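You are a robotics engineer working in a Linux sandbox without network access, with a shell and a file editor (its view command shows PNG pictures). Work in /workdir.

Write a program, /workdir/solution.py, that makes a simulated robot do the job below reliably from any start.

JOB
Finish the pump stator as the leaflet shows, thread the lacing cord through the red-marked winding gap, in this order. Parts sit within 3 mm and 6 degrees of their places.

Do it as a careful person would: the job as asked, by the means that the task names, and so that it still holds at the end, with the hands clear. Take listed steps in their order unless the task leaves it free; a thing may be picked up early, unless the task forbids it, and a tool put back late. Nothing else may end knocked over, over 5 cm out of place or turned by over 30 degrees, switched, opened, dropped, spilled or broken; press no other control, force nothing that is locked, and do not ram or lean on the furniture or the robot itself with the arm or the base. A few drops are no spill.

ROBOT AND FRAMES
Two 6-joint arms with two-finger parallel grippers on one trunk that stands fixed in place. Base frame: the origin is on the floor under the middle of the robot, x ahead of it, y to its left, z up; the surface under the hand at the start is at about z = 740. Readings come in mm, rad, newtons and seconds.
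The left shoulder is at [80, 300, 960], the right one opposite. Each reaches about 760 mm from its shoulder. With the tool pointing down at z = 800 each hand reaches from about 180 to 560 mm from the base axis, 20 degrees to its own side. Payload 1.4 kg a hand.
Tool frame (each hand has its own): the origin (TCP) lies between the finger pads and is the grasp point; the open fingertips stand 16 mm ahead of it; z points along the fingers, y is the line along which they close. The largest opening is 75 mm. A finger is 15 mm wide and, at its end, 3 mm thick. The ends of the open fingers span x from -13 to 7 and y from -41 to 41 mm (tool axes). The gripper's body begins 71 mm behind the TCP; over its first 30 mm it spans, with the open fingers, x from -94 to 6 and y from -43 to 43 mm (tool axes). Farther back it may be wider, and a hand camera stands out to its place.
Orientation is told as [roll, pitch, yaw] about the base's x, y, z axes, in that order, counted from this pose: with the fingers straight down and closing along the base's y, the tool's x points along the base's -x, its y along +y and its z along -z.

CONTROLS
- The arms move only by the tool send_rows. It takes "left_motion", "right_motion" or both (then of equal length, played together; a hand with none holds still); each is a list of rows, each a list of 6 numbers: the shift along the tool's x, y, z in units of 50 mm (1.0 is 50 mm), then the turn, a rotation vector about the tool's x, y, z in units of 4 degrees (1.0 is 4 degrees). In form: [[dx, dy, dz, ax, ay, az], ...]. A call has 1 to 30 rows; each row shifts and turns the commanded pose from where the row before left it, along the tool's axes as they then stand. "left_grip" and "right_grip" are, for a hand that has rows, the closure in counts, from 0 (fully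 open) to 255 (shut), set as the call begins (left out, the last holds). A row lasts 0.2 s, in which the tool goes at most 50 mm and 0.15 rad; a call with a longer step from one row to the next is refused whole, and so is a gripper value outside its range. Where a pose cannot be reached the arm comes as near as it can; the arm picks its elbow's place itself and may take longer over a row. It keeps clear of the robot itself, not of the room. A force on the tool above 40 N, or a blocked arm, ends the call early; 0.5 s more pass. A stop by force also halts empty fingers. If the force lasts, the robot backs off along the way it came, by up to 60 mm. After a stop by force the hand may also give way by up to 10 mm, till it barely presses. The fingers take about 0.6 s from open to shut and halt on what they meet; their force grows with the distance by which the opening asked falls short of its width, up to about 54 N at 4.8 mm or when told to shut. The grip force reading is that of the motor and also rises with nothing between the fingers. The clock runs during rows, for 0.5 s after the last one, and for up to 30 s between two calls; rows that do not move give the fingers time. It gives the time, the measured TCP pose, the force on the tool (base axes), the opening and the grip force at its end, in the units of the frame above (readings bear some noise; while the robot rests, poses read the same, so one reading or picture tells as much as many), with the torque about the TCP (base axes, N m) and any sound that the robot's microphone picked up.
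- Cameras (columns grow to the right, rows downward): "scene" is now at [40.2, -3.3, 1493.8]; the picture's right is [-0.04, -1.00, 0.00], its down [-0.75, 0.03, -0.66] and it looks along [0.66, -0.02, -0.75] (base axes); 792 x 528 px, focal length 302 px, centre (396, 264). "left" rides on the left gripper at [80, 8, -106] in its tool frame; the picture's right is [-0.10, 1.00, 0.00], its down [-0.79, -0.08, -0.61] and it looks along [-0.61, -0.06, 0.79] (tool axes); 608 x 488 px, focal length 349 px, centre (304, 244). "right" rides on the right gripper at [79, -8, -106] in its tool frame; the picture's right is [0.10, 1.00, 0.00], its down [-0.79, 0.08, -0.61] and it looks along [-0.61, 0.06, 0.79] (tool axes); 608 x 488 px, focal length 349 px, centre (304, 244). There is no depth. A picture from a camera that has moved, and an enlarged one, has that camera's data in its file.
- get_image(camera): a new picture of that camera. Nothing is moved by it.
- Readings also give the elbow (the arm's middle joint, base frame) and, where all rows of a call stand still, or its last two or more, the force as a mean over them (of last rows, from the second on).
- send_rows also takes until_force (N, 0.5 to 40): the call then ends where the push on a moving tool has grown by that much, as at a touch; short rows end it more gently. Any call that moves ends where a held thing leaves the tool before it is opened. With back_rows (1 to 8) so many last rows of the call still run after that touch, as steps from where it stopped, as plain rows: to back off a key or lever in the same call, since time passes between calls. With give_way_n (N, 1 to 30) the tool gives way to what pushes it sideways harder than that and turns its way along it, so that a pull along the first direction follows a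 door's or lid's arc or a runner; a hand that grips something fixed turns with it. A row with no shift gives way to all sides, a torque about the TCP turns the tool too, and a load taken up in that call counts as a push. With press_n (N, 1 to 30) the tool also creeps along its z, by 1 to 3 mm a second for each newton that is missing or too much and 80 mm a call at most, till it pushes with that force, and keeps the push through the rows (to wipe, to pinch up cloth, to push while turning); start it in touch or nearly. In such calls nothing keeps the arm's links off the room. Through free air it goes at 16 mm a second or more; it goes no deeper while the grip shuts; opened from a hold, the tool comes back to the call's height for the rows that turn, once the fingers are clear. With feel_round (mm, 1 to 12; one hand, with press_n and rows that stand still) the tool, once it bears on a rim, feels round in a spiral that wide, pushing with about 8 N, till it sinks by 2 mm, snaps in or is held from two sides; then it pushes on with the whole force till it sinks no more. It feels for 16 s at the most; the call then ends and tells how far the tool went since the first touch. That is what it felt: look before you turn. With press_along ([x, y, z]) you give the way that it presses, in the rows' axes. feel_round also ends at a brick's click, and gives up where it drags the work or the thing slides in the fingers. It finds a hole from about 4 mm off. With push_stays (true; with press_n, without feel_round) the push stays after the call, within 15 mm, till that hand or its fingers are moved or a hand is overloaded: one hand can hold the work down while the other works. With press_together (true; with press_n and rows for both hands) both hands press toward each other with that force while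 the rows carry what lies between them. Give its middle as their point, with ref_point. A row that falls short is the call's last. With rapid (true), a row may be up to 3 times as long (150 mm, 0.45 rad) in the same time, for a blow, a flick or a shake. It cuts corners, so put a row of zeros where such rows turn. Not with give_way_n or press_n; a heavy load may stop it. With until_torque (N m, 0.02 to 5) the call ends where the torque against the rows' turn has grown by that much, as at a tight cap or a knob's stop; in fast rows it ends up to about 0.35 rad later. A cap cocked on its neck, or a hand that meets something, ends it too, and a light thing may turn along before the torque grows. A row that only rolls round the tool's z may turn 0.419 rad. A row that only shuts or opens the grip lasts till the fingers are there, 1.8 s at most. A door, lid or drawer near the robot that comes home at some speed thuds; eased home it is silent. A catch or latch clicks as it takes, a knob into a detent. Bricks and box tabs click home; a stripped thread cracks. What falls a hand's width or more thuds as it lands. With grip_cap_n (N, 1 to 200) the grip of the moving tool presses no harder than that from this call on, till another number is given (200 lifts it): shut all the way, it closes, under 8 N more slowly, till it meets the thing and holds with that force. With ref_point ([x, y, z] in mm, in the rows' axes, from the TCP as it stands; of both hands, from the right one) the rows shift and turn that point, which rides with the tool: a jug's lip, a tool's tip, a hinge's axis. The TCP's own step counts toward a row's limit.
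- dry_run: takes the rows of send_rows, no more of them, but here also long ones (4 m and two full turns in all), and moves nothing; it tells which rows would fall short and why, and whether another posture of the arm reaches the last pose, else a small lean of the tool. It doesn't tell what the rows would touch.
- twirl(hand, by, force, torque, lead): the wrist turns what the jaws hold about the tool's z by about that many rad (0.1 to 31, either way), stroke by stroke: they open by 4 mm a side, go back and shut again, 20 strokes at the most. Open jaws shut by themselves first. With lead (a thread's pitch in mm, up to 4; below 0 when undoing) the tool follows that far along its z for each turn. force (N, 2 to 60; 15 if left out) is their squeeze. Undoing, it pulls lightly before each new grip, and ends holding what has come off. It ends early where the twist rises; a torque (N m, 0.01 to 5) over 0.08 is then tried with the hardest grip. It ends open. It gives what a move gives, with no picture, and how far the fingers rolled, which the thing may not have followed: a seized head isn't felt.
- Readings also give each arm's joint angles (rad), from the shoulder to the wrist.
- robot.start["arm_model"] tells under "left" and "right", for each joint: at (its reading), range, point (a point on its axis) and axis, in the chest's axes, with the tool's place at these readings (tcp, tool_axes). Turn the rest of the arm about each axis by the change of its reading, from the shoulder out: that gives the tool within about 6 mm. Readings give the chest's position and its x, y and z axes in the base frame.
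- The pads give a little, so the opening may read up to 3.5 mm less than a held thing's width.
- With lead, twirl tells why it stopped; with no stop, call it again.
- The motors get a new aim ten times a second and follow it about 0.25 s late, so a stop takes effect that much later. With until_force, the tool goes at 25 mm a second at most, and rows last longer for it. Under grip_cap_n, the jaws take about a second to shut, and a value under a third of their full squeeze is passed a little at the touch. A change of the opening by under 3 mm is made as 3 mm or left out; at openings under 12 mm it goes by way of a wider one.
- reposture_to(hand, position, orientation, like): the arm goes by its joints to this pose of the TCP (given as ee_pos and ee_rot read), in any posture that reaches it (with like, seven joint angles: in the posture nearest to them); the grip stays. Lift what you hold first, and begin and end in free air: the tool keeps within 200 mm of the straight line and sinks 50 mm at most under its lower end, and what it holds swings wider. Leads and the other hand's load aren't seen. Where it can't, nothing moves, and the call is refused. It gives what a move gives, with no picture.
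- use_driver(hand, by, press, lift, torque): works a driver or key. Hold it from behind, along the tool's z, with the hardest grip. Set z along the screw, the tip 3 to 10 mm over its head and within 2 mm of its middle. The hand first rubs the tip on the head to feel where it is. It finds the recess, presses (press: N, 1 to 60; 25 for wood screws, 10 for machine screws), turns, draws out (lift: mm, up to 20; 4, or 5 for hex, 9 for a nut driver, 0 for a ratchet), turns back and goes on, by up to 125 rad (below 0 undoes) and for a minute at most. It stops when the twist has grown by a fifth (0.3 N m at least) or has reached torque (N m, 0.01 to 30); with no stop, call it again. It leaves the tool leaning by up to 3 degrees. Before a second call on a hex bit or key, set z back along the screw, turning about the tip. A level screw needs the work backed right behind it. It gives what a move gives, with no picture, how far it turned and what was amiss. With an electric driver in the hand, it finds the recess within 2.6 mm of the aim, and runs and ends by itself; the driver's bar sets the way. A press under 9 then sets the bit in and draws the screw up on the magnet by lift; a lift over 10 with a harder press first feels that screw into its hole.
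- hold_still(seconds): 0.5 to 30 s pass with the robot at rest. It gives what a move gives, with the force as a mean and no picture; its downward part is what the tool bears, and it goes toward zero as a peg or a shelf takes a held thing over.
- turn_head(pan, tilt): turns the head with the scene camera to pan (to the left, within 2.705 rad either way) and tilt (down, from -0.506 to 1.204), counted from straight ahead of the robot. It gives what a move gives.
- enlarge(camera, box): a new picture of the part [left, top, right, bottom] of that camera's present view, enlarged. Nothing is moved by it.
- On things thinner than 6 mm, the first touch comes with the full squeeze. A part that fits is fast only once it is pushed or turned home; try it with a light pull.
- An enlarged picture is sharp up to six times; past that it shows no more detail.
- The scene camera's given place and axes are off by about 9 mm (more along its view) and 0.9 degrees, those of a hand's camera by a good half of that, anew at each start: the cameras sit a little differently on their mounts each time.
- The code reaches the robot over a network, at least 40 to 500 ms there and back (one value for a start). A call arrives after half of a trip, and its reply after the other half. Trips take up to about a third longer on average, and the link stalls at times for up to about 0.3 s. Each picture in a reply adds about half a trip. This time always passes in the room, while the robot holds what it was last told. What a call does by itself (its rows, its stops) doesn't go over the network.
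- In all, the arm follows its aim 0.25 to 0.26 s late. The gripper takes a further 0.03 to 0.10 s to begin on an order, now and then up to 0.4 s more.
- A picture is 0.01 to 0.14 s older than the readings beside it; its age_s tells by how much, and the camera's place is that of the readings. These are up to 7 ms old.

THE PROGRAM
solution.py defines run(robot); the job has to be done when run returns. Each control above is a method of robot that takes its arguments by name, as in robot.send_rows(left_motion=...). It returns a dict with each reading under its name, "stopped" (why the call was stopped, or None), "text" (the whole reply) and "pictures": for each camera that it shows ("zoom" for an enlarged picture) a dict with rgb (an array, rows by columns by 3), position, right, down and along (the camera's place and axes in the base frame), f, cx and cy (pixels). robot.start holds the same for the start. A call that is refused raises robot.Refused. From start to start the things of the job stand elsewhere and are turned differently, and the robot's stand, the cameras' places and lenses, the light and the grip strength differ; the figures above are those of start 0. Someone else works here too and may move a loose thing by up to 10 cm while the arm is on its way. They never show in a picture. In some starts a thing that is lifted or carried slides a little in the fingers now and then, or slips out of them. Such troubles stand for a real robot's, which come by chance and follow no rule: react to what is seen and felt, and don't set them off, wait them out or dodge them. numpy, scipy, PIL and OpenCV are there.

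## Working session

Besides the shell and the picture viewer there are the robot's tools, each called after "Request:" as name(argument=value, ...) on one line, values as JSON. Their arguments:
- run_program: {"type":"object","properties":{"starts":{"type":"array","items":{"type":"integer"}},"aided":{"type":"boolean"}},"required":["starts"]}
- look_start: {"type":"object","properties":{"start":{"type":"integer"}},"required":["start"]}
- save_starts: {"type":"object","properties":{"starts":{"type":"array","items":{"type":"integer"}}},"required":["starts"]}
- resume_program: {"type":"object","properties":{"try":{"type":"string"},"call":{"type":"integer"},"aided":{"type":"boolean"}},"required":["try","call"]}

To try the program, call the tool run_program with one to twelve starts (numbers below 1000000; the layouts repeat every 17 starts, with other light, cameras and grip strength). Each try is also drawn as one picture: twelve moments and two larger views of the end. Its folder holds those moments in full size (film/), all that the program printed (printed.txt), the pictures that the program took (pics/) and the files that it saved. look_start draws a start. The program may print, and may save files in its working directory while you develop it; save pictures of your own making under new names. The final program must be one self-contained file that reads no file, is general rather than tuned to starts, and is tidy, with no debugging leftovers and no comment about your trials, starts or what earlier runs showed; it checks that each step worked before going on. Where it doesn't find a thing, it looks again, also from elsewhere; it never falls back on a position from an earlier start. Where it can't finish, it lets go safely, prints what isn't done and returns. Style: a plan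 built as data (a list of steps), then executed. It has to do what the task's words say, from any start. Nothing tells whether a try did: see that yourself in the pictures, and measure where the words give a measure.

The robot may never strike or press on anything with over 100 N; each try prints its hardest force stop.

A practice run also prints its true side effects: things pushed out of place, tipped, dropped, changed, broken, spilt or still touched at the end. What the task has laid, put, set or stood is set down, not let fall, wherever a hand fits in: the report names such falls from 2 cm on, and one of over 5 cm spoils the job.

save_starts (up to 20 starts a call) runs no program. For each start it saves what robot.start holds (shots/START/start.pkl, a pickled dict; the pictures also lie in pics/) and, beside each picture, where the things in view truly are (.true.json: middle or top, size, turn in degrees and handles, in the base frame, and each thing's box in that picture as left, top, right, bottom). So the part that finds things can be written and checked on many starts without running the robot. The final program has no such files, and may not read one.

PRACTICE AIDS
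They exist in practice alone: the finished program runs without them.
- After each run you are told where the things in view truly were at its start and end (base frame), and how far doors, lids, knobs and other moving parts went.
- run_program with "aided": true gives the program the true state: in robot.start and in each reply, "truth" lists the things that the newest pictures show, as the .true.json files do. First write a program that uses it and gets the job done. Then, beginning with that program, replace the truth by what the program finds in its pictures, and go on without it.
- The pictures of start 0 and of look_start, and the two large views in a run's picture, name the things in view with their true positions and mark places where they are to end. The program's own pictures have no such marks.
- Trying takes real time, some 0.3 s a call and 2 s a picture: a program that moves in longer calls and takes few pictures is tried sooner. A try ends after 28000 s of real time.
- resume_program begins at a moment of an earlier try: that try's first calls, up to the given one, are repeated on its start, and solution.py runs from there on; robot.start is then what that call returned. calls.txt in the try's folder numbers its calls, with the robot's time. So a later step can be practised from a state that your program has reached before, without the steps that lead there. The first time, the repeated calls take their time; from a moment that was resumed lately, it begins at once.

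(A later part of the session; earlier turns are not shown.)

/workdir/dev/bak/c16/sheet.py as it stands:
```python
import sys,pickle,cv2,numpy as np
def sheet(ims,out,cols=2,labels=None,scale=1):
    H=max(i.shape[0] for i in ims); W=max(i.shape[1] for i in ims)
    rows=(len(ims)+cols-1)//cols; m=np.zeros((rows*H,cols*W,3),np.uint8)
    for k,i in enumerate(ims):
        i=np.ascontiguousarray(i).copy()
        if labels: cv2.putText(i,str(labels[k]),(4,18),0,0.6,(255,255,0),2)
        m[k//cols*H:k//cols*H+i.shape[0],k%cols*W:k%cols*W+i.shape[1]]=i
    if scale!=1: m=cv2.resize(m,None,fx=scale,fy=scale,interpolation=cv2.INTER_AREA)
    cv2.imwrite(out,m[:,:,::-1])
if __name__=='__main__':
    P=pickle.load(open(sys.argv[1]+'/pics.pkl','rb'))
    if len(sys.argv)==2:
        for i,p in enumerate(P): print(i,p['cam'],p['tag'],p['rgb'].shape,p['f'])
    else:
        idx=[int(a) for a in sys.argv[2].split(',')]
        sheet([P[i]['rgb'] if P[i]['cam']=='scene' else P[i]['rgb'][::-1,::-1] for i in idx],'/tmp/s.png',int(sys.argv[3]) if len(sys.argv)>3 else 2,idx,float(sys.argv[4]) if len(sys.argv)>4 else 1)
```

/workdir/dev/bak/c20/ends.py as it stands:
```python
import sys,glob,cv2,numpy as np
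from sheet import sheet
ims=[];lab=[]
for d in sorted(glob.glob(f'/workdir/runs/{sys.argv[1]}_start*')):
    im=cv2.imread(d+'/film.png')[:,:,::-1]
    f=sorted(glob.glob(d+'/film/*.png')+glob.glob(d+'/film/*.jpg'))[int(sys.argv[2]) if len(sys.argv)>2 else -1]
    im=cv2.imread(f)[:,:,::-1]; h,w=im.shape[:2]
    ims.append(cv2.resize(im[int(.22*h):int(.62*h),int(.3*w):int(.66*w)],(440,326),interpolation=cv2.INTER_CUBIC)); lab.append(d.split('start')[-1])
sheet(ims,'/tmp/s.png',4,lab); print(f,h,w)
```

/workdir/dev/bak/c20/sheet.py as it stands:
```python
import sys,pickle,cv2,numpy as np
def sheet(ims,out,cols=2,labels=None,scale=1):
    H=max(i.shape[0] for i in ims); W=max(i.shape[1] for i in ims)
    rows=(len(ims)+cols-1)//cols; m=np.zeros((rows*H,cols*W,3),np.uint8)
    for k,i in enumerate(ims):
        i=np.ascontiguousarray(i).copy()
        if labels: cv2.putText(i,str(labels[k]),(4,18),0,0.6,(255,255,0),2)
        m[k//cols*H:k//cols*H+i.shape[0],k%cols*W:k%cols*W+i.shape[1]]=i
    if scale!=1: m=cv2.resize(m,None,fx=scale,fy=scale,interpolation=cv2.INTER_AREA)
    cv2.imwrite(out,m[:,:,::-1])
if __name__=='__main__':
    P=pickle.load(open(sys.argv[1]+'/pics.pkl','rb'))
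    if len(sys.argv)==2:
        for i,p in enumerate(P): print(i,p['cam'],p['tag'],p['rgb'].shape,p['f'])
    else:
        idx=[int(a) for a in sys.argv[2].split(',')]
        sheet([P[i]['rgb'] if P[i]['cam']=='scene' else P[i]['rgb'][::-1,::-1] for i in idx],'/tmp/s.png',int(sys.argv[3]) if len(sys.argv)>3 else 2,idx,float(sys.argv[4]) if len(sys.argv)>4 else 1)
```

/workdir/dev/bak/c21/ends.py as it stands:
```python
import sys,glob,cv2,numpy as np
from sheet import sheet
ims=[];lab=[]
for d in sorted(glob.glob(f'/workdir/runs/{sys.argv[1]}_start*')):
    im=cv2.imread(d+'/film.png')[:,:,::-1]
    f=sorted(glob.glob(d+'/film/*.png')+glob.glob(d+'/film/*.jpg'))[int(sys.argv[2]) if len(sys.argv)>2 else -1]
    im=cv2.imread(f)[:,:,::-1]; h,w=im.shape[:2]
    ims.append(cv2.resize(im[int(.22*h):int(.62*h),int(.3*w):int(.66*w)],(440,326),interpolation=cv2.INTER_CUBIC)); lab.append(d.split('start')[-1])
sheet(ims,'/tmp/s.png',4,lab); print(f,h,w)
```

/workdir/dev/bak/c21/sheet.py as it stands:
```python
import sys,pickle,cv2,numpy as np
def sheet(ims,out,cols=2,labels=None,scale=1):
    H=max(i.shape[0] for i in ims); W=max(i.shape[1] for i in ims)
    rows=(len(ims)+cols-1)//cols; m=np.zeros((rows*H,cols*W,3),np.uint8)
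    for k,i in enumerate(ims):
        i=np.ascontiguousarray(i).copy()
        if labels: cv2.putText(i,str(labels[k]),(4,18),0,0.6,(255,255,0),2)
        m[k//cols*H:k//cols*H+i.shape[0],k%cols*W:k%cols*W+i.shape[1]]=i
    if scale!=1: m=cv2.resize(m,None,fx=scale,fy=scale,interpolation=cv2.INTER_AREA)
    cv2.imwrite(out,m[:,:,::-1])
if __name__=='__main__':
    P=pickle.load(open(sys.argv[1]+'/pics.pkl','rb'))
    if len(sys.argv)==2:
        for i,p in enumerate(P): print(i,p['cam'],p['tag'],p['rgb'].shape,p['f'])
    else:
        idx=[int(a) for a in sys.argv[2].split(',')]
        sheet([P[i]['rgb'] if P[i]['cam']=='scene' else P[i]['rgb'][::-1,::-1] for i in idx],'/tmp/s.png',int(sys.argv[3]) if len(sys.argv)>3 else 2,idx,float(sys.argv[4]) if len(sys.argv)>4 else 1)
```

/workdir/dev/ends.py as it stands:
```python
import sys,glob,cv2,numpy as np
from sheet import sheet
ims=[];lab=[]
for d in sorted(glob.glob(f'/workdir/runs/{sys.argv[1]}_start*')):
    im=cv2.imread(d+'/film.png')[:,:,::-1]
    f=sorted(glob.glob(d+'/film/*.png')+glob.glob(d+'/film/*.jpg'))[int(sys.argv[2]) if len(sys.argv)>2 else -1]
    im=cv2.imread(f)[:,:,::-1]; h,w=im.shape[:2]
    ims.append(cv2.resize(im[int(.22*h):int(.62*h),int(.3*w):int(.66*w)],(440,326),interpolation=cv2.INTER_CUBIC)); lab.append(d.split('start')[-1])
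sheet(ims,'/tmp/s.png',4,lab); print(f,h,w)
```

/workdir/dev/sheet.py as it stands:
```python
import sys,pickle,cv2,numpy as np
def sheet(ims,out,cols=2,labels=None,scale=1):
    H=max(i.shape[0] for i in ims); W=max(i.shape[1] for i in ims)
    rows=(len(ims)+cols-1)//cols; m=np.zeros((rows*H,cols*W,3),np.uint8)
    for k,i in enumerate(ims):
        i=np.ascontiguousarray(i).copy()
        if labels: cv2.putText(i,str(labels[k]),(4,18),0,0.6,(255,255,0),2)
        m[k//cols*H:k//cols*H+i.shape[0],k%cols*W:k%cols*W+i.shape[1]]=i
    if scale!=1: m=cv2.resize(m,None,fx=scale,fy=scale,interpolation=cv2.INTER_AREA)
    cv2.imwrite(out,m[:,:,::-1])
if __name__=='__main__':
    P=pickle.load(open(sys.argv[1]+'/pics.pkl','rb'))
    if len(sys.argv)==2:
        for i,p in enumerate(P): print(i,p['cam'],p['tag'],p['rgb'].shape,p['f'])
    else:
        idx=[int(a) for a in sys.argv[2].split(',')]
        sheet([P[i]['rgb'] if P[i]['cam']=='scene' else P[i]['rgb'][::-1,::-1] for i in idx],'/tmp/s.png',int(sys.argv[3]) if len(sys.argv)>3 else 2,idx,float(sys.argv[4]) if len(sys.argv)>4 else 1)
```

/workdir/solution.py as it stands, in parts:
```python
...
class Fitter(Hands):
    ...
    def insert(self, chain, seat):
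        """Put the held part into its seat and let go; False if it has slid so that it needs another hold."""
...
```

Request:
run_program(starts=[475,476,477,478,479,483,484,486,487,492,493,496], aided=false)

```text
start 475: the program ran to its end; ended at 1369 s after 768 calls; force stops 0; side effects: none; picture: runs/079_start475/film.png
truly, at the start (base frame, mm): slot wedge middle [446.0, 465.0, 779.0], turned -90.0 degrees; slot wedge middle [446.0, 429.0, 779.0], turned -90.0 degrees; slot wedge middle [446.0, 393.0, 779.0], turned -90.0 degrees; slot wedge middle [446.0, 357.0, 779.0], turned -90.0 degrees; slot wedge middle [446.0, 321.0, 779.0], turned -90.0 degrees; slot wedge middle [446.0, 285.0, 779.0], turned -90.0 degrees; phase separator middle [425.0, -100.0, 766.0], turned -90.0 degrees; phase separator middle [425.0, -148.0, 766.0], turned -90.0 degrees; phase separator middle [425.0, -196.0, 766.0], turned -90.0 degrees; red lead sleeve middle [425.0, -282.0, 782.0], turned -90.0 degrees; yellow lead sleeve middle [425.0, -319.0, 782.0], turned -90.0 degrees; blue lead sleeve middle [425.0, -245.0, 782.0], turned -90.0 degrees; lacing cord middle [406.0, 47.0, 772.0]; red-marked winding gap top [454.0, 104.0, 843.0], turned -45.0 degrees; lacing bodkin middle [443.0, -6.0, 742.0], turned -90.0 degrees; pump stator leaflet middle [758.0, 133.0, 873.0], turned -85.0 degrees
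truly, at the end (base frame, mm): slot wedge middle [532.0, 170.0, 813.0], turned -56.0 degrees; slot wedge middle [520.0, 182.0, 813.0], turned -34.0 degrees; slot wedge middle [539.0, 154.0, 813.0], turned -79.0 degrees; slot wedge middle [539.0, 137.0, 813.0], turned -101.0 degrees; slot wedge middle [532.0, 120.0, 813.0], turned -124.0 degrees; slot wedge middle [520.0, 108.0, 813.0], turned -147.0 degrees; phase separator middle [549.0, 168.0, 868.0], turned -67.0 degrees; phase separator middle [550.0, 122.0, 868.0], turned -113.0 degrees; phase separator middle [517.0, 90.0, 868.0], turned -158.0 degrees; red lead sleeve middle [521.0, 206.0, 896.0], turned 18.0 degrees; yellow lead sleeve middle [495.0, 211.0, 896.0], turned -74.0 degrees; blue lead sleeve middle [470.0, 206.0, 896.0], turned -17.0 degrees; lacing cord middle [415.0, 129.0, 821.0]; red-marked winding gap top [454.0, 104.0, 843.0], turned -45.0 degrees; yellow patch lead middle [400.0, 649.0, 743.0]; lacing bodkin middle [377.0, 218.0, 741.0], turned -133.0 degrees
The stator is finished and the cord is threaded.

start 476: the program ran to its end; ended at 1574 s after 918 calls; force stops 0; side effects: none; picture: runs/079_start476/film.png
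truly, at the start (base frame, mm): slot wedge middle [546.0, 365.0, 779.0], turned -90.0 degrees; slot wedge middle [546.0, 329.0, 779.0], turned -90.0 degrees; slot wedge middle [546.0, 293.0, 779.0], turned -90.0 degrees; slot wedge middle [546.0, 257.0, 779.0], turned -90.0 degrees; slot wedge middle [546.0, 221.0, 779.0], turned -90.0 degrees; slot wedge middle [546.0, 185.0, 779.0], turned -90.0 degrees; phase separator middle [525.0, -200.0, 766.0], turned -90.0 degrees; phase separator middle [525.0, -248.0, 766.0], turned -90.0 degrees; phase separator middle [525.0, -296.0, 766.0], turned -90.0 degrees; red lead sleeve middle [525.0, -382.0, 782.0], turned -90.0 degrees; yellow lead sleeve middle [525.0, -419.0, 782.0], turned -90.0 degrees; blue lead sleeve middle [525.0, -345.0, 782.0], turned -90.0 degrees; lacing cord middle [500.0, -54.0, 772.0]; red-marked winding gap top [554.0, 4.0, 843.0], turned -45.0 degrees; yellow patch lead middle [500.0, 549.0, 743.0]; blue patch lead middle [600.0, 549.0, 743.0]
truly, at the end (base frame, mm): slot wedge middle [639.0, 54.0, 813.0], turned -79.0 degrees; slot wedge middle [620.0, 82.0, 813.0], turned -36.0 degrees; slot wedge middle [620.0, 8.0, 813.0], turned -145.0 degrees; slot wedge middle [639.0, 37.0, 813.0], turned -101.0 degrees; slot wedge middle [632.0, 20.0, 813.0], turned -126.0 degrees; slot wedge middle [632.0, 70.0, 813.0], turned -56.0 degrees; phase separator middle [651.0, 67.0, 868.0], turned -68.0 degrees; phase separator middle [619.0, -9.0, 868.0], turned -157.0 degrees; phase separator middle [650.0, 22.0, 868.0], turned -113.0 degrees; red lead sleeve middle [620.0, 106.0, 896.0], turned -78.0 degrees; blue lead sleeve middle [570.0, 105.0, 895.0], turned 16.0 degrees; lacing cord middle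 [519.0, 36.0, 822.0]; red-marked winding gap top [554.0, 4.0, 843.0], turned -45.0 degrees; yellow patch lead middle [500.0, 549.0, 743.0]; yellow plug middle [474.0, 660.0, 746.0], turned 0.0 degrees; yellow plug middle [526.0, 660.0, 746.0], turned 0.0 degrees
The stator is finished and the cord is threaded.

start 477: the program ran to its end; ended at 1661 s after 901 calls; force stops 0; side effects: none; picture: runs/079_start477/film.png
truly, at the start (base frame, mm): slot wedge middle [496.0, 365.0, 779.0], turned -90.0 degrees; slot wedge middle [496.0, 329.0, 779.0], turned -90.0 degrees; slot wedge middle [496.0, 293.0, 779.0], turned -90.0 degrees; slot wedge middle [496.0, 257.0, 779.0], turned -90.0 degrees; slot wedge middle [496.0, 221.0, 779.0], turned -90.0 degrees; slot wedge middle [496.0, 185.0, 779.0], turned -90.0 degrees; phase separator middle [475.0, -200.0, 766.0], turned -90.0 degrees; phase separator middle [475.0, -248.0, 766.0], turned -90.0 degrees; phase separator middle [475.0, -296.0, 766.0], turned -90.0 degrees; red lead sleeve middle [475.0, -382.0, 782.0], turned -90.0 degrees; yellow lead sleeve middle [475.0, -419.0, 782.0], turned -90.0 degrees; blue lead sleeve middle [475.0, -345.0, 782.0], turned -90.0 degrees; lacing cord middle [454.0, -55.0, 772.0]; red-marked winding gap top [504.0, 4.0, 843.0], turned -45.0 degrees; lacing bodkin middle [488.0, -113.0, 746.0], turned -91.0 degrees; yellow patch lead middle [450.0, 549.0, 743.0]
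truly, at the end (base frame, mm): slot wedge middle [589.0, 36.0, 813.0], turned -102.0 degrees; slot wedge middle [582.0, 70.0, 813.0], turned -56.0 degrees; slot wedge middle [570.0, 8.0, 813.0], turned -146.0 degrees; slot wedge middle [582.0, 20.0, 813.0], turned -125.0 degrees; slot wedge middle [589.0, 54.0, 813.0], turned -77.0 degrees; slot wedge middle [570.0, 82.0, 813.0], turned -32.0 degrees; phase separator middle [600.0, 68.0, 868.0], turned -67.0 degrees; phase separator middle [600.0, 23.0, 868.0], turned -112.0 degrees; phase separator middle [567.0, -10.0, 868.0], turned -157.0 degrees; red lead sleeve middle [569.0, 106.0, 896.0], turned -14.0 degrees; blue lead sleeve middle [520.0, 106.0, 896.0], turned -58.0 degrees; lacing cord middle [469.0, 36.0, 823.0]; red-marked winding gap top [504.0, 4.0, 843.0], turned -45.0 degrees; yellow patch lead middle [450.0, 549.0, 743.0]; yellow plug middle [424.0, 660.0, 746.0], turned 0.0 degrees; yellow plug middle [476.0, 660.0, 746.0], turned 0.0 degrees
The stator is finished and the cord is threaded.

start 478: the program ran to its end; ended at 1531 s after 954 calls; force stops 0; side effects: none; picture: runs/079_start478/film.png
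truly, at the start (base frame, mm): slot wedge middle [496.0, 315.0, 779.0], turned -90.0 degrees; slot wedge middle [496.0, 279.0, 779.0], turned -90.0 degrees; slot wedge middle [496.0, 243.0, 779.0], turned -90.0 degrees; slot wedge middle [496.0, 207.0, 779.0], turned -90.0 degrees; slot wedge middle [496.0, 171.0, 779.0], turned -90.0 degrees; slot wedge middle [496.0, 135.0, 779.0], turned -90.0 degrees; phase separator middle [475.0, -250.0, 766.0], turned -90.0 degrees; phase separator middle [475.0, -298.0, 766.0], turned -90.0 degrees; phase separator middle [475.0, -346.0, 766.0], turned -90.0 degrees; red lead sleeve middle [475.0, -432.0, 782.0], turned -90.0 degrees; yellow lead sleeve middle [475.0, -469.0, 782.0], turned -90.0 degrees; blue lead sleeve middle [475.0, -395.0, 782.0], turned -90.0 degrees; lacing cord middle [453.0, -103.0, 772.0]; red-marked winding gap top [504.0, -46.0, 843.0], turned -45.0 degrees; lacing bodkin middle [481.0, -153.0, 755.0], turned -86.0 degrees; yellow patch lead middle [450.0, 499.0, 743.0]
truly, at the end (base frame, mm): slot wedge middle [570.0, -42.0, 813.0], turned -145.0 degrees; slot wedge middle [589.0, 4.0, 813.0], turned -81.0 degrees; slot wedge middle [582.0, -30.0, 813.0], turned -122.0 degrees; slot wedge middle [589.0, -13.0, 813.0], turned -101.0 degrees; slot wedge middle [582.0, 20.0, 813.0], turned -56.0 degrees; slot wedge middle [570.0, 32.0, 813.0], turned -33.0 degrees; phase separator middle [600.0, 17.0, 868.0], turned -68.0 degrees; phase separator middle [600.0, -28.0, 868.0], turned -113.0 degrees; phase separator middle [568.0, -60.0, 868.0], turned -158.0 degrees; red lead sleeve middle [571.0, 56.0, 896.0], turned -52.0 degrees; yellow lead sleeve middle [545.0, 61.0, 896.0], turned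 76.0 degrees; blue lead sleeve middle [520.0, 55.0, 896.0], turned 34.0 degrees; lacing cord middle [473.0, -17.0, 823.0]; red-marked winding gap top [504.0, -46.0, 843.0], turned -45.0 degrees; yellow patch lead middle [450.0, 499.0, 743.0]; yellow plug middle [424.0, 610.0, 746.0], turned 0.0 degrees
The stator is finished and the cord is threaded.

start 479: the program ran to its end; ended at 1714 s after 938 calls; force stops 0; side effects: none; picture: runs/079_start479/film.png
truly, at the start (base frame, mm): slot wedge middle [546.0, 315.0, 779.0], turned -90.0 degrees; slot wedge middle [546.0, 279.0, 779.0], turned -90.0 degrees; slot wedge middle [546.0, 243.0, 779.0], turned -90.0 degrees; slot wedge middle [546.0, 207.0, 779.0], turned -90.0 degrees; slot wedge middle [546.0, 171.0, 779.0], turned -90.0 degrees; slot wedge middle [546.0, 135.0, 779.0], turned -90.0 degrees; phase separator middle [525.0, -250.0, 766.0], turned -90.0 degrees; phase separator middle [525.0, -298.0, 766.0], turned -90.0 degrees; phase separator middle [525.0, -346.0, 766.0], turned -90.0 degrees; red lead sleeve middle [525.0, -432.0, 782.0], turned -90.0 degrees; yellow lead sleeve middle [525.0, -469.0, 782.0], turned -90.0 degrees; lacing cord middle [503.0, -104.0, 772.0]; red-marked winding gap top [554.0, -46.0, 843.0], turned -45.0 degrees; lacing bodkin middle [539.0, -152.0, 746.0], turned -94.0 degrees; yellow patch lead middle [500.0, 499.0, 743.0]; blue patch lead middle [600.0, 499.0, 743.0]
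truly, at the end (base frame, mm): slot wedge middle [639.0, -14.0, 813.0], turned -101.0 degrees; slot wedge middle [639.0, 3.0, 813.0], turned -79.0 degrees; slot wedge middle [620.0, -42.0, 813.0], turned -145.0 degrees; slot wedge middle [633.0, -30.0, 813.0], turned -123.0 degrees; slot wedge middle [632.0, 20.0, 813.0], turned -56.0 degrees; slot wedge middle [620.0, 32.0, 813.0], turned -33.0 degrees; phase separator middle [650.0, 16.0, 867.0], turned -69.0 degrees; phase separator middle [617.0, -60.0, 868.0], turned -158.0 degrees; phase separator middle [650.0, -28.0, 868.0], turned -114.0 degrees; red lead sleeve middle [620.0, 56.0, 896.0], turned -26.0 degrees; yellow lead sleeve middle [595.0, 61.0, 896.0], turned -56.0 degrees; blue lead sleeve middle [570.0, 55.0, 896.0], turned 8.0 degrees; lacing cord middle [519.0, -13.0, 823.0]; red-marked winding gap top [554.0, -46.0, 843.0], turned -45.0 degrees; yellow patch lead middle [500.0, 499.0, 743.0]; yellow plug middle [474.0, 610.0, 746.0], turned 0.0 degrees
The stator is finished and the cord is threaded.

start 483: the program ran to its end; ended at 1333 s after 819 calls; force stops 0; side effects: none; picture: runs/079_start483/film.png
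truly, at the start (base frame, mm): slot wedge middle [446.0, 465.0, 779.0], turned -90.0 degrees; slot wedge middle [446.0, 429.0, 779.0], turned -90.0 degrees; slot wedge middle [446.0, 393.0, 779.0], turned -90.0 degrees; slot wedge middle [446.0, 357.0, 779.0], turned -90.0 degrees; slot wedge middle [446.0, 321.0, 779.0], turned -90.0 degrees; slot wedge middle [446.0, 285.0, 779.0], turned -90.0 degrees; phase separator middle [425.0, -100.0, 766.0], turned -90.0 degrees; phase separator middle [425.0, -148.0, 766.0], turned -90.0 degrees; phase separator middle [425.0, -196.0, 766.0], turned -90.0 degrees; red lead sleeve middle [425.0, -282.0, 782.0], turned -90.0 degrees; yellow lead sleeve middle [425.0, -319.0, 782.0], turned -90.0 degrees; blue lead sleeve middle [425.0, -245.0, 782.0], turned -90.0 degrees; lacing cord middle [400.0, 45.0, 773.0]; red-marked winding gap top [454.0, 104.0, 843.0], turned -45.0 degrees; lacing bodkin middle [419.0, -19.0, 755.0], turned -89.0 degrees; pump stator leaflet middle [764.0, 241.0, 873.0], turned -82.0 degrees
truly, at the end (base frame, mm): slot wedge middle [532.0, 170.0, 813.0], turned -56.0 degrees; slot wedge middle [520.0, 182.0, 813.0], turned -34.0 degrees; slot wedge middle [539.0, 154.0, 813.0], turned -79.0 degrees; slot wedge middle [539.0, 136.0, 813.0], turned -101.0 degrees; slot wedge middle [520.0, 108.0, 813.0], turned -146.0 degrees; slot wedge middle [532.0, 120.0, 813.0], turned -124.0 degrees; phase separator middle [550.0, 167.0, 867.0], turned -67.0 degrees; phase separator middle [549.0, 122.0, 867.0], turned -113.0 degrees; phase separator middle [519.0, 91.0, 868.0], turned -157.0 degrees; red lead sleeve middle [520.0, 206.0, 896.0], turned 11.0 degrees; yellow lead sleeve middle [495.0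, 211.0, 896.0], turned 12.0 degrees; blue lead sleeve middle [470.0, 206.0, 896.0], turned -19.0 degrees; lacing cord middle [421.0, 126.0, 823.0]; red-marked winding gap top [454.0, 104.0, 843.0], turned -45.0 degrees; yellow patch lead middle [400.0, 649.0, 743.0]; lacing bodkin middle [387.0, 213.0, 741.0], turned -120.0 degrees
The stator is finished and the cord is threaded.

start 484: the program ran to its end; ended at 1472 s after 900 calls; force stops 0; side effects: none; picture: runs/079_start484/film.png
truly, at the start (base frame, mm): slot wedge middle [546.0, 315.0, 779.0], turned -90.0 degrees; slot wedge middle [546.0, 279.0, 779.0], turned -90.0 degrees; slot wedge middle [546.0, 243.0, 779.0], turned -90.0 degrees; slot wedge middle [546.0, 207.0, 779.0], turned -90.0 degrees; slot wedge middle [546.0, 171.0, 779.0], turned -90.0 degrees; slot wedge middle [546.0, 135.0, 779.0], turned -90.0 degrees; phase separator middle [525.0, -250.0, 766.0], turned -90.0 degrees; phase separator middle [525.0, -298.0, 766.0], turned -90.0 degrees; phase separator middle [525.0, -346.0, 766.0], turned -90.0 degrees; red lead sleeve middle [525.0, -432.0, 782.0], turned -90.0 degrees; yellow lead sleeve middle [525.0, -469.0, 782.0], turned -90.0 degrees; blue lead sleeve middle [525.0, -395.0, 782.0], turned -90.0 degrees; lacing cord middle [501.0, -105.0, 772.0]; red-marked winding gap top [554.0, -46.0, 843.0], turned -45.0 degrees; yellow patch lead middle [500.0, 499.0, 743.0]; blue patch lead middle [600.0, 499.0, 743.0]
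truly, at the end (base frame, mm): slot wedge middle [639.0, 4.0, 813.0], turned -82.0 degrees; slot wedge middle [620.0, -42.0, 813.0], turned -144.0 degrees; slot wedge middle [639.0, -14.0, 813.0], turned -98.0 degrees; slot wedge middle [632.0, -30.0, 813.0], turned -124.0 degrees; slot wedge middle [632.0, 20.0, 813.0], turned -56.0 degrees; slot wedge middle [620.0, 32.0, 813.0], turned -33.0 degrees; phase separator middle [650.0, 17.0, 867.0], turned -68.0 degrees; phase separator middle [618.0, -59.0, 868.0], turned -158.0 degrees; phase separator middle [650.0, -27.0, 868.0], turned -113.0 degrees; red lead sleeve middle [620.0, 56.0, 896.0], turned -25.0 degrees; blue lead sleeve middle [570.0, 56.0, 896.0], turned -52.0 degrees; lacing cord middle [523.0, -15.0, 824.0]; red-marked winding gap top [554.0, -46.0, 843.0], turned -45.0 degrees; yellow patch lead middle [500.0, 499.0, 743.0]; yellow plug middle [474.0, 610.0, 746.0], turned 0.0 degrees; yellow plug middle [526.0, 610.0, 746.0], turned 0.0 degrees
The stator is finished and the cord is threaded.

start 486: the program ran to its end; ended at 1383 s after 801 calls; force stops 0; side effects: none; picture: runs/079_start486/film.png
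truly, at the start (base frame, mm): slot wedge middle [496.0, 265.0, 779.0], turned -90.0 degrees; slot wedge middle [496.0, 229.0, 779.0], turned -90.0 degrees; slot wedge middle [496.0, 193.0, 779.0], turned -90.0 degrees; slot wedge middle [496.0, 157.0, 779.0], turned -90.0 degrees; slot wedge middle [496.0, 121.0, 779.0], turned -90.0 degrees; slot wedge middle [496.0, 85.0, 779.0], turned -90.0 degrees; phase separator middle [475.0, -300.0, 766.0], turned -90.0 degrees; phase separator middle [475.0, -348.0, 766.0], turned -90.0 degrees; phase separator middle [475.0, -396.0, 766.0], turned -90.0 degrees; red lead sleeve middle [475.0, -482.0, 782.0], turned -90.0 degrees; yellow lead sleeve middle [475.0, -519.0, 782.0], turned -90.0 degrees; blue lead sleeve middle [475.0, -445.0, 782.0], turned -90.0 degrees; lacing cord middle [451.0, -154.0, 772.0]; red-marked winding gap top [504.0, -96.0, 843.0], turned -45.0 degrees; lacing bodkin middle [475.0, -207.0, 755.0], turned -91.0 degrees; yellow patch lead middle [450.0, 449.0, 743.0]
truly, at the end (base frame, mm): slot wedge middle [582.0, -80.0, 813.0], turned -123.0 degrees; slot wedge middle [589.0, -63.0, 813.0], turned -101.0 degrees; slot wedge middle [589.0, -46.0, 813.0], turned -79.0 degrees; slot wedge middle [582.0, -30.0, 813.0], turned -56.0 degrees; slot wedge middle [570.0, -18.0, 813.0], turned -36.0 degrees; phase separator middle [600.0, -33.0, 868.0], turned -68.0 degrees; phase separator middle [600.0, -77.0, 868.0], turned -113.0 degrees; phase separator middle [569.0, -109.0, 868.0], turned -157.0 degrees; red lead sleeve middle [571.0, 6.0, 896.0], turned 37.0 degrees; yellow lead sleeve middle [545.0, 10.0, 896.0], turned -29.0 degrees; blue lead sleeve middle [520.0, 5.0, 896.0],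 turned -52.0 degrees; lacing cord middle [473.0, -67.0, 823.0]; red-marked winding gap top [504.0, -96.0, 843.0], turned -45.0 degrees; yellow patch lead middle [450.0, 449.0, 743.0]; yellow plug middle [424.0, 560.0, 746.0], turned 0.0 degrees; yellow plug middle [476.0, 560.0, 746.0], turned 0.0 degrees
The stator is finished and the cord is threaded.

start 487: the program ran to its end; ended at 1652 s after 797 calls; force stops 0; side effects: none; picture: runs/079_start487/film.png
truly, at the start (base frame, mm): slot wedge middle [546.0, 265.0, 779.0], turned -90.0 degrees; slot wedge middle [546.0, 229.0, 779.0], turned -90.0 degrees; slot wedge middle [546.0, 193.0, 779.0], turned -90.0 degrees; slot wedge middle [546.0, 157.0, 779.0], turned -90.0 degrees; slot wedge middle [546.0, 121.0, 779.0], turned -90.0 degrees; slot wedge middle [546.0, 85.0, 779.0], turned -90.0 degrees; phase separator middle [525.0, -300.0, 766.0], turned -90.0 degrees; phase separator middle [525.0, -348.0, 766.0], turned -90.0 degrees; phase separator middle [525.0, -396.0, 766.0], turned -90.0 degrees; red lead sleeve middle [525.0, -482.0, 782.0], turned -90.0 degrees; yellow lead sleeve middle [525.0, -519.0, 782.0], turned -90.0 degrees; blue lead sleeve middle [525.0, -445.0, 782.0], turned -90.0 degrees; lacing cord middle [502.0, -154.0, 772.0]; red-marked winding gap top [554.0, -96.0, 843.0], turned -45.0 degrees; yellow patch lead middle [500.0, 449.0, 743.0]; blue patch lead middle [600.0, 449.0, 743.0]
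truly, at the end (base frame, mm): slot wedge middle [639.0, -64.0, 813.0], turned -101.0 degrees; slot wedge middle [620.0, -92.0, 813.0], turned -146.0 degrees; slot wedge middle [632.0, -80.0, 813.0], turned -125.0 degrees; slot wedge middle [639.0, -47.0, 813.0], turned -80.0 degrees; slot wedge middle [632.0, -30.0, 813.0], turned -56.0 degrees; slot wedge middle [620.0, -18.0, 813.0], turned -33.0 degrees; phase separator middle [650.0, -34.0, 868.0], turned -69.0 degrees; phase separator middle [618.0, -110.0, 868.0], turned -158.0 degrees; phase separator middle [650.0, -77.0, 867.0], turned -113.0 degrees; red lead sleeve middle [621.0, 6.0, 896.0], turned -22.0 degrees; yellow lead sleeve middle [596.0, 11.0, 896.0], turned -30.0 degrees; blue lead sleeve middle [570.0, 6.0, 896.0], turned 42.0 degrees; lacing cord middle [522.0, -66.0, 824.0]; red-marked winding gap top [554.0, -96.0, 843.0], turned -45.0 degrees; yellow plug middle [474.0, 560.0, 746.0], turned 0.0 degrees; yellow patch lead middle [500.0, 449.0, 743.0]
The stator is finished and the cord is threaded.

start 492: the program ran to its end; ended at 1366 s after 772 calls; force stops 0; side effects: none; picture: runs/079_start492/film.png
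truly, at the start (base frame, mm): slot wedge middle [446.0, 465.0, 779.0], turned -90.0 degrees; slot wedge middle [446.0, 429.0, 779.0], turned -90.0 degrees; slot wedge middle [446.0, 393.0, 779.0], turned -90.0 degrees; slot wedge middle [446.0, 357.0, 779.0], turned -90.0 degrees; slot wedge middle [446.0, 321.0, 779.0], turned -90.0 degrees; slot wedge middle [446.0, 285.0, 779.0], turned -90.0 degrees; phase separator middle [425.0, -100.0, 766.0], turned -90.0 degrees; phase separator middle [425.0, -148.0, 766.0], turned -90.0 degrees; phase separator middle [425.0, -196.0, 766.0], turned -90.0 degrees; red lead sleeve middle [425.0, -282.0, 782.0], turned -90.0 degrees; yellow lead sleeve middle [425.0, -319.0, 782.0], turned -90.0 degrees; blue lead sleeve middle [425.0, -245.0, 782.0], turned -90.0 degrees; lacing cord middle [406.0, 47.0, 772.0]; red-marked winding gap top [454.0, 104.0, 843.0], turned -45.0 degrees; lacing bodkin middle [443.0, -6.0, 742.0], turned -90.0 degrees; blue patch lead middle [500.0, 649.0, 743.0]
truly, at the end (base frame, mm): slot wedge middle [532.0, 170.0, 813.0], turned -53.0 degrees; slot wedge middle [520.0, 182.0, 813.0], turned -36.0 degrees; slot wedge middle [539.0, 154.0, 813.0], turned -78.0 degrees; slot wedge middle [539.0, 136.0, 813.0], turned -101.0 degrees; slot wedge middle [532.0, 120.0, 813.0], turned -123.0 degrees; slot wedge middle [520.0, 108.0, 813.0], turned -146.0 degrees; phase separator middle [550.0, 167.0, 868.0], turned -66.0 degrees; phase separator middle [550.0, 123.0, 867.0], turned -113.0 degrees; phase separator middle [517.0, 91.0, 868.0], turned -158.0 degrees; red lead sleeve middle [521.0, 206.0, 896.0], turned 11.0 degrees; yellow lead sleeve middle [495.0, 211.0, 896.0], turned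 33.0 degrees; blue lead sleeve middle [470.0, 206.0, 896.0], turned -49.0 degrees; lacing cord middle [418.0, 129.0, 824.0]; red-marked winding gap top [454.0, 104.0, 843.0], turned -45.0 degrees; yellow patch lead middle [400.0, 649.0, 743.0]; lacing bodkin middle [380.0, 218.0, 742.0], turned -118.0 degrees
The stator is finished and the cord is threaded.

start 493: the program ran to its end; ended at 1419 s after 825 calls; force stops 0; side effects: none; picture: runs/079_start493/film.png
truly, at the start (base frame, mm): slot wedge middle [546.0, 365.0, 779.0], turned -90.0 degrees; slot wedge middle [546.0, 329.0, 779.0], turned -90.0 degrees; slot wedge middle [546.0, 293.0, 779.0], turned -90.0 degrees; slot wedge middle [546.0, 257.0, 779.0], turned -90.0 degrees; slot wedge middle [546.0, 221.0, 779.0], turned -90.0 degrees; slot wedge middle [546.0, 185.0, 779.0], turned -90.0 degrees; phase separator middle [525.0, -200.0, 766.0], turned -90.0 degrees; phase separator middle [525.0, -248.0, 766.0], turned -90.0 degrees; phase separator middle [525.0, -296.0, 766.0], turned -90.0 degrees; blue lead sleeve middle [525.0, -345.0, 782.0], turned -90.0 degrees; lacing cord middle [500.0, -54.0, 772.0]; red-marked winding gap top [554.0, 4.0, 843.0], turned -45.0 degrees; lacing bodkin middle [517.0, -105.0, 755.0], turned -91.0 degrees; yellow patch lead middle [500.0, 549.0, 743.0]; blue patch lead middle [600.0, 549.0, 743.0]; blue plug middle [626.0, 660.0, 746.0], turned 0.0 degrees
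truly, at the end (base frame, mm): slot wedge middle [632.0, 69.0, 813.0], turned -57.0 degrees; slot wedge middle [639.0, 53.0, 813.0], turned -79.0 degrees; slot wedge middle [620.0, 8.0, 813.0], turned -147.0 degrees; slot wedge middle [639.0, 36.0, 813.0], turned -102.0 degrees; slot wedge middle [632.0, 20.0, 813.0], turned -123.0 degrees; slot wedge middle [620.0, 82.0, 813.0], turned -33.0 degrees; phase separator middle [650.0, 66.0, 867.0], turned -68.0 degrees; phase separator middle [617.0, -9.0, 867.0], turned -158.0 degrees; phase separator middle [649.0, 22.0, 867.0], turned -113.0 degrees; red lead sleeve middle [620.0, 105.0, 896.0], turned -80.0 degrees; yellow lead sleeve middle [595.0, 111.0, 896.0], turned -58.0 degrees; blue lead sleeve middle [570.0, 106.0, 896.0], turned 15.0 degrees; lacing cord middle [521.0, 33.0, 822.0]; red-marked winding gap top [554.0, 4.0, 843.0], turned -45.0 degrees; yellow patch lead middle [500.0, 549.0, 743.0]; yellow plug middle [474.0, 660.0, 746.0], turned 0.0 degrees
The stator is finished and the cord is threaded.

start 496: the program ran to its end; ended at 1858 s after 925 calls; force stops 0; side effects: none; picture: runs/079_start496/film.png
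truly, at the start (base frame, mm): slot wedge middle [546.0, 315.0, 779.0], turned -90.0 degrees; slot wedge middle [546.0, 279.0, 779.0], turned -90.0 degrees; slot wedge middle [546.0, 243.0, 779.0], turned -90.0 degrees; slot wedge middle [546.0, 207.0, 779.0], turned -90.0 degrees; slot wedge middle [546.0, 171.0, 779.0], turned -90.0 degrees; slot wedge middle [546.0, 135.0, 779.0], turned -90.0 degrees; phase separator middle [525.0, -250.0, 766.0], turned -90.0 degrees; phase separator middle [525.0, -298.0, 766.0], turned -90.0 degrees; phase separator middle [525.0, -346.0, 766.0], turned -90.0 degrees; red lead sleeve middle [525.0, -432.0, 782.0], turned -90.0 degrees; yellow lead sleeve middle [525.0, -469.0, 782.0], turned -90.0 degrees; lacing cord middle [503.0, -104.0, 772.0]; red-marked winding gap top [554.0, -46.0, 843.0], turned -45.0 degrees; lacing bodkin middle [539.0, -152.0, 746.0], turned -94.0 degrees; yellow patch lead middle [500.0, 499.0, 743.0]; blue patch lead middle [600.0, 499.0, 743.0]
truly, at the end (base frame, mm): slot wedge middle [639.0, 4.0, 813.0], turned -80.0 degrees; slot wedge middle [632.0, 20.0, 813.0], turned -56.0 degrees; slot wedge middle [632.0, -30.0, 813.0], turned -120.0 degrees; slot wedge middle [639.0, -14.0, 813.0], turned -103.0 degrees; slot wedge middle [620.0, 32.0, 813.0], turned -35.0 degrees; phase separator middle [650.0, 16.0, 867.0], turned -68.0 degrees; phase separator middle [618.0, -60.0, 867.0], turned -159.0 degrees; phase separator middle [650.0, -27.0, 868.0], turned -112.0 degrees; red lead sleeve middle [621.0, 56.0, 896.0], turned -51.0 degrees; yellow lead sleeve middle [595.0, 61.0, 896.0], turned -56.0 degrees; blue lead sleeve middle [570.0, 55.0, 896.0], turned -55.0 degrees; lacing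 cord middle [521.0, -17.0, 822.0]; red-marked winding gap top [554.0, -46.0, 843.0], turned -45.0 degrees; yellow patch lead middle [500.0, 499.0, 743.0]; yellow plug middle [474.0, 610.0, 746.0], turned 0.0 degrees; yellow plug middle [526.0, 610.0, 746.0], turned 0.0 degrees
The stator is finished and the cord is threaded.
```

```bash
cd /workdir/dev; ./py ends.py 079; cp /tmp/s.png /tmp/e.png; ./py spot.py 079_start476:595,111,896:s:3 079_start477:545,111,896:s:3 079_start484:595,61,896:s:3 079_start486:570,-92,840:w:3 079_start496:620,-42,840:w:3; cat ../runs/07[89]*/printed.txt | sort | uniq -c
```

```text
/workdir/runs/079_start496/film/11_1858s.png 400 640
     24 The stator is finished and the cord is threaded.
```

View /tmp/e.png

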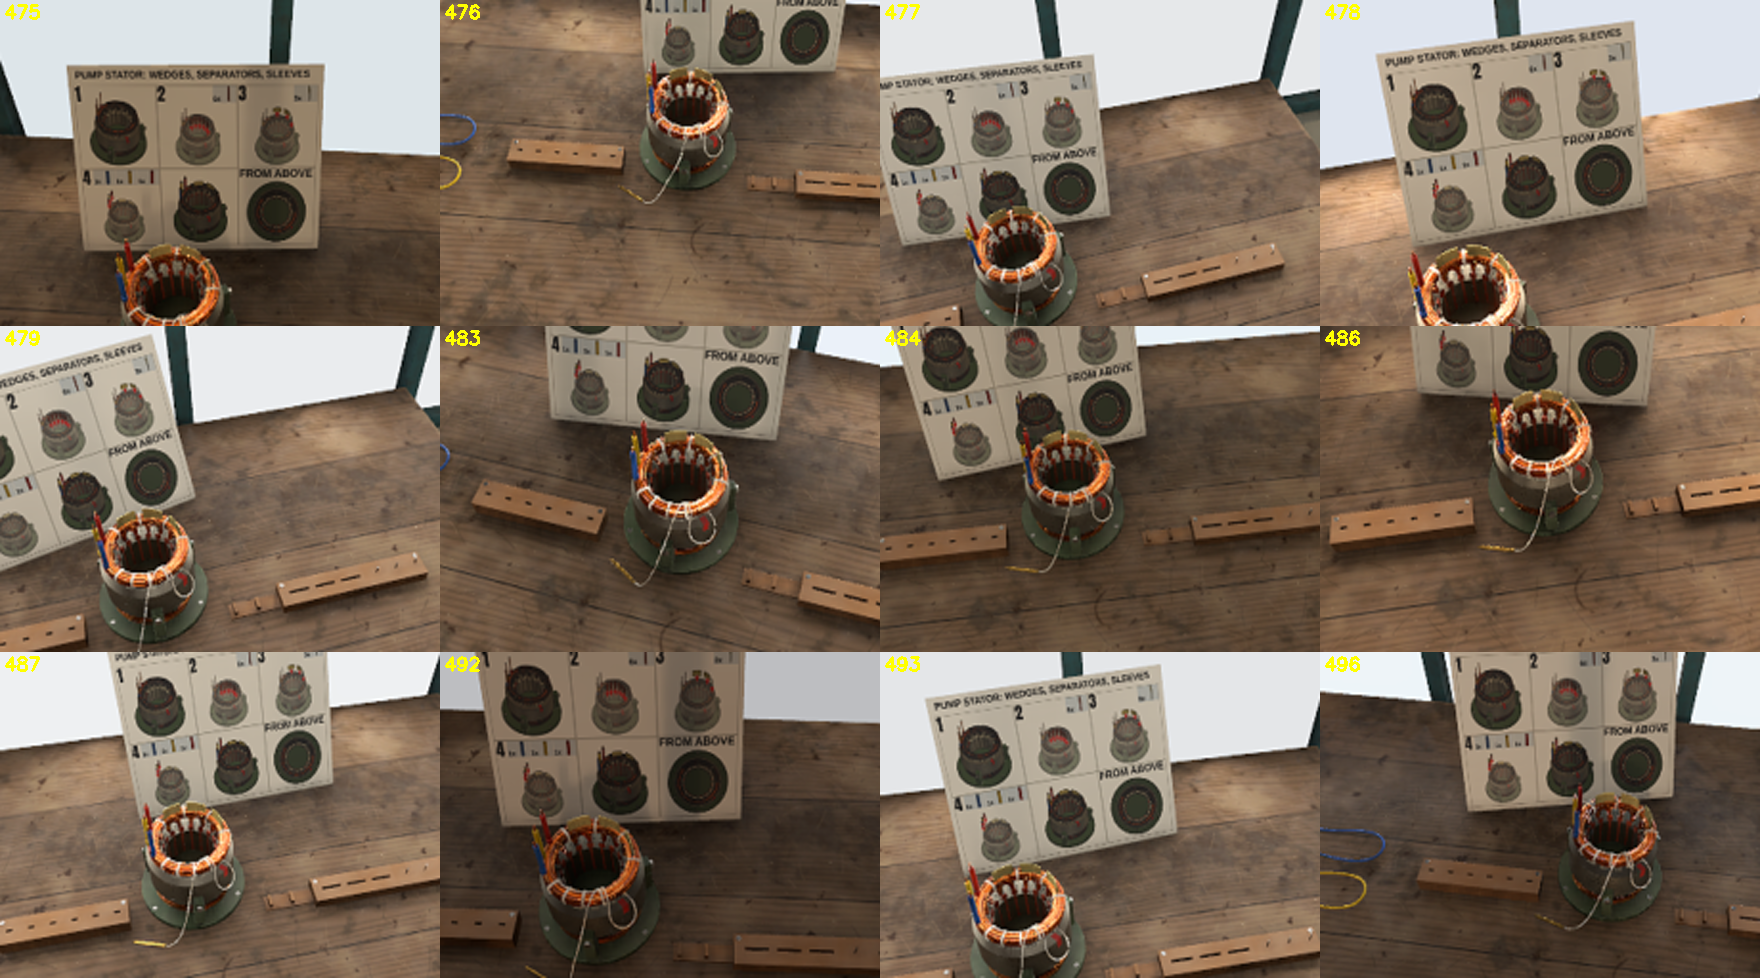

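View /tmp/s.png

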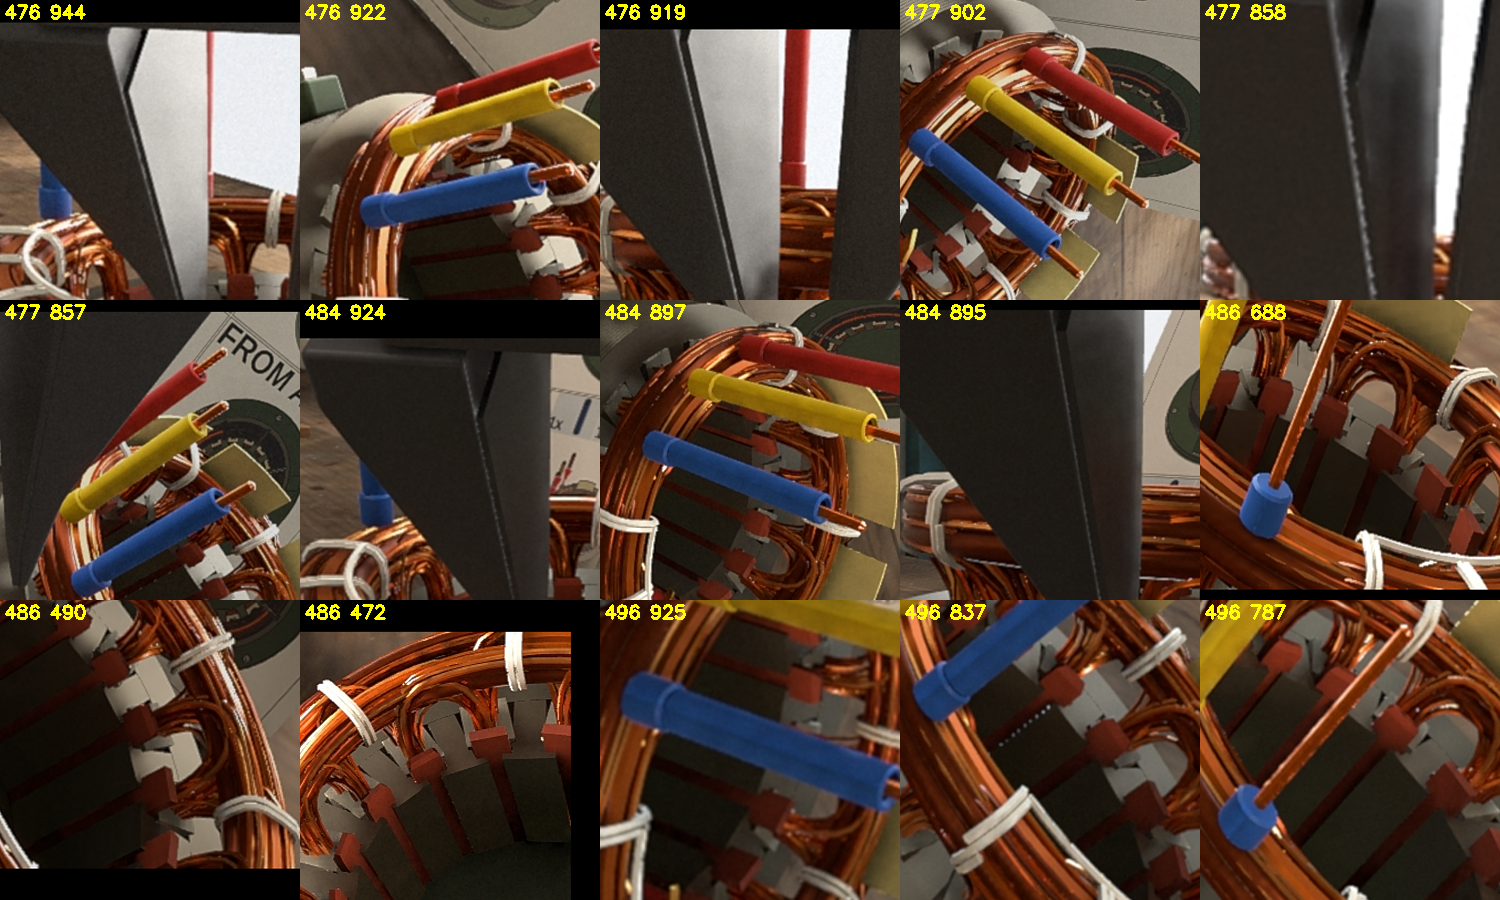

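```bash
cd /workdir/dev; cat > /tmp/c.py <<'E'
import glob,cv2,numpy as np,sys
sys.path.insert(0,'/workdir/dev')
from sheet import sheet
ims=[];lab=[]
for r in ['078_start467','078_start470','079_start475','079_start478','079_start476','079_start493']:
    f=sorted(glob.glob(f'/workdir/runs/{r}/film/*.png'))[-1]
    im=cv2.imread(f)[:,:,::-1]
    s=im.astype(float); m=((s[...,0]>190)&(s[...,0]-s[...,2]>130)&(s[...,0]-s[...,1]>70)).astype(np.float32)
    y,x=np.unravel_index(cv2.GaussianBlur(m,(0,0),18).argmax(),m.shape)
    M=np.array([[.27,0,x-70],[0,.27,y-45]])
    ims.append(cv2.warpAffine(np.ascontiguousarray(im),M,(520,460),flags=cv2.INTER_CUBIC|cv2.WARP_INVERSE_MAP)); lab.append(r[-3:])
sheet(ims,'/tmp/s.png',3,lab)
E
./py /tmp/c.py; cd ..; cmp solution.py dev/bak/final_078.py && echo unchanged; head -20 solution.py; grep -nE "^\s*#|  # " solution.py | grep -v -- "-----"; grep -nE "print\(|truth|open\(|pickle|sleep|\.json|start [0-9]" solution.py; rm -rf runs/079*/pics
```

```text
unchanged
"""Finish the pump stator as the leaflet shows, then thread the lacing cord through the red-marked winding gap.

Six wedges go into the open slots, three separators into the groove and three sleeves onto the leads of their colours;
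then the bodkin takes the cord through the gap. Things are found by fitting their outlines to pictures, and the
stator serves as the reference by which the arms' errors are measured. Lengths are in mm. The plan is at the end.
"""

import collections
import contextlib
import functools
import heapq
import itertools

import cv2
import numpy as np
from scipy.spatial.transform import Rotation

# ---------------------------------------------------------------- geometry

X, Y, Z = np.eye(3)
126:# A cue weighs a pixel's four shades so that the inside of an edge scores high.
290:    # The soft border of a shadow goes on falling to both sides; a true edge does not.
297:    # Logarithms draw an edge toward its darker side, so its exact place is read from plain values.
316:# A fitted pose, the share of its edges that were found, their number, the pose's covariance, a finer measure
317:# than the share by which to compare fits, and the same for the few edges that fix a slim shape lengthwise.
680:    # Their rack goes on in a plate with the bodkin's two rests: middles, from the last separator, and half sizes.
1256:            # After a stop the command is only guessed at, but in free air it is where the arm comes to rest.
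1671:        # Its point may also ride on one of the wedges beside the gap.
1685:# The (arm, hold) pairs in turn, the pose that the last one leads to, the lift at which it lets go,
1686:# and the part to begin with at its pose.
1824:    # A hoisted bodkin comes down here with its tail along x, so that the slack of its cord can't fall across it.
1907:        # One picture leaves the distance in doubt, so that is settled from here before the fingers come near.
2413:        # The push begins low, with the fingers' upright edge, as their sloping end would lever the tail down over the rim.
2637:            print(f"Stopped because {trouble}. Not done: {'; '.join(step.name for step in steps[index:])}.")
2639:    print("The stator is finished and the cord is threaded.")
```

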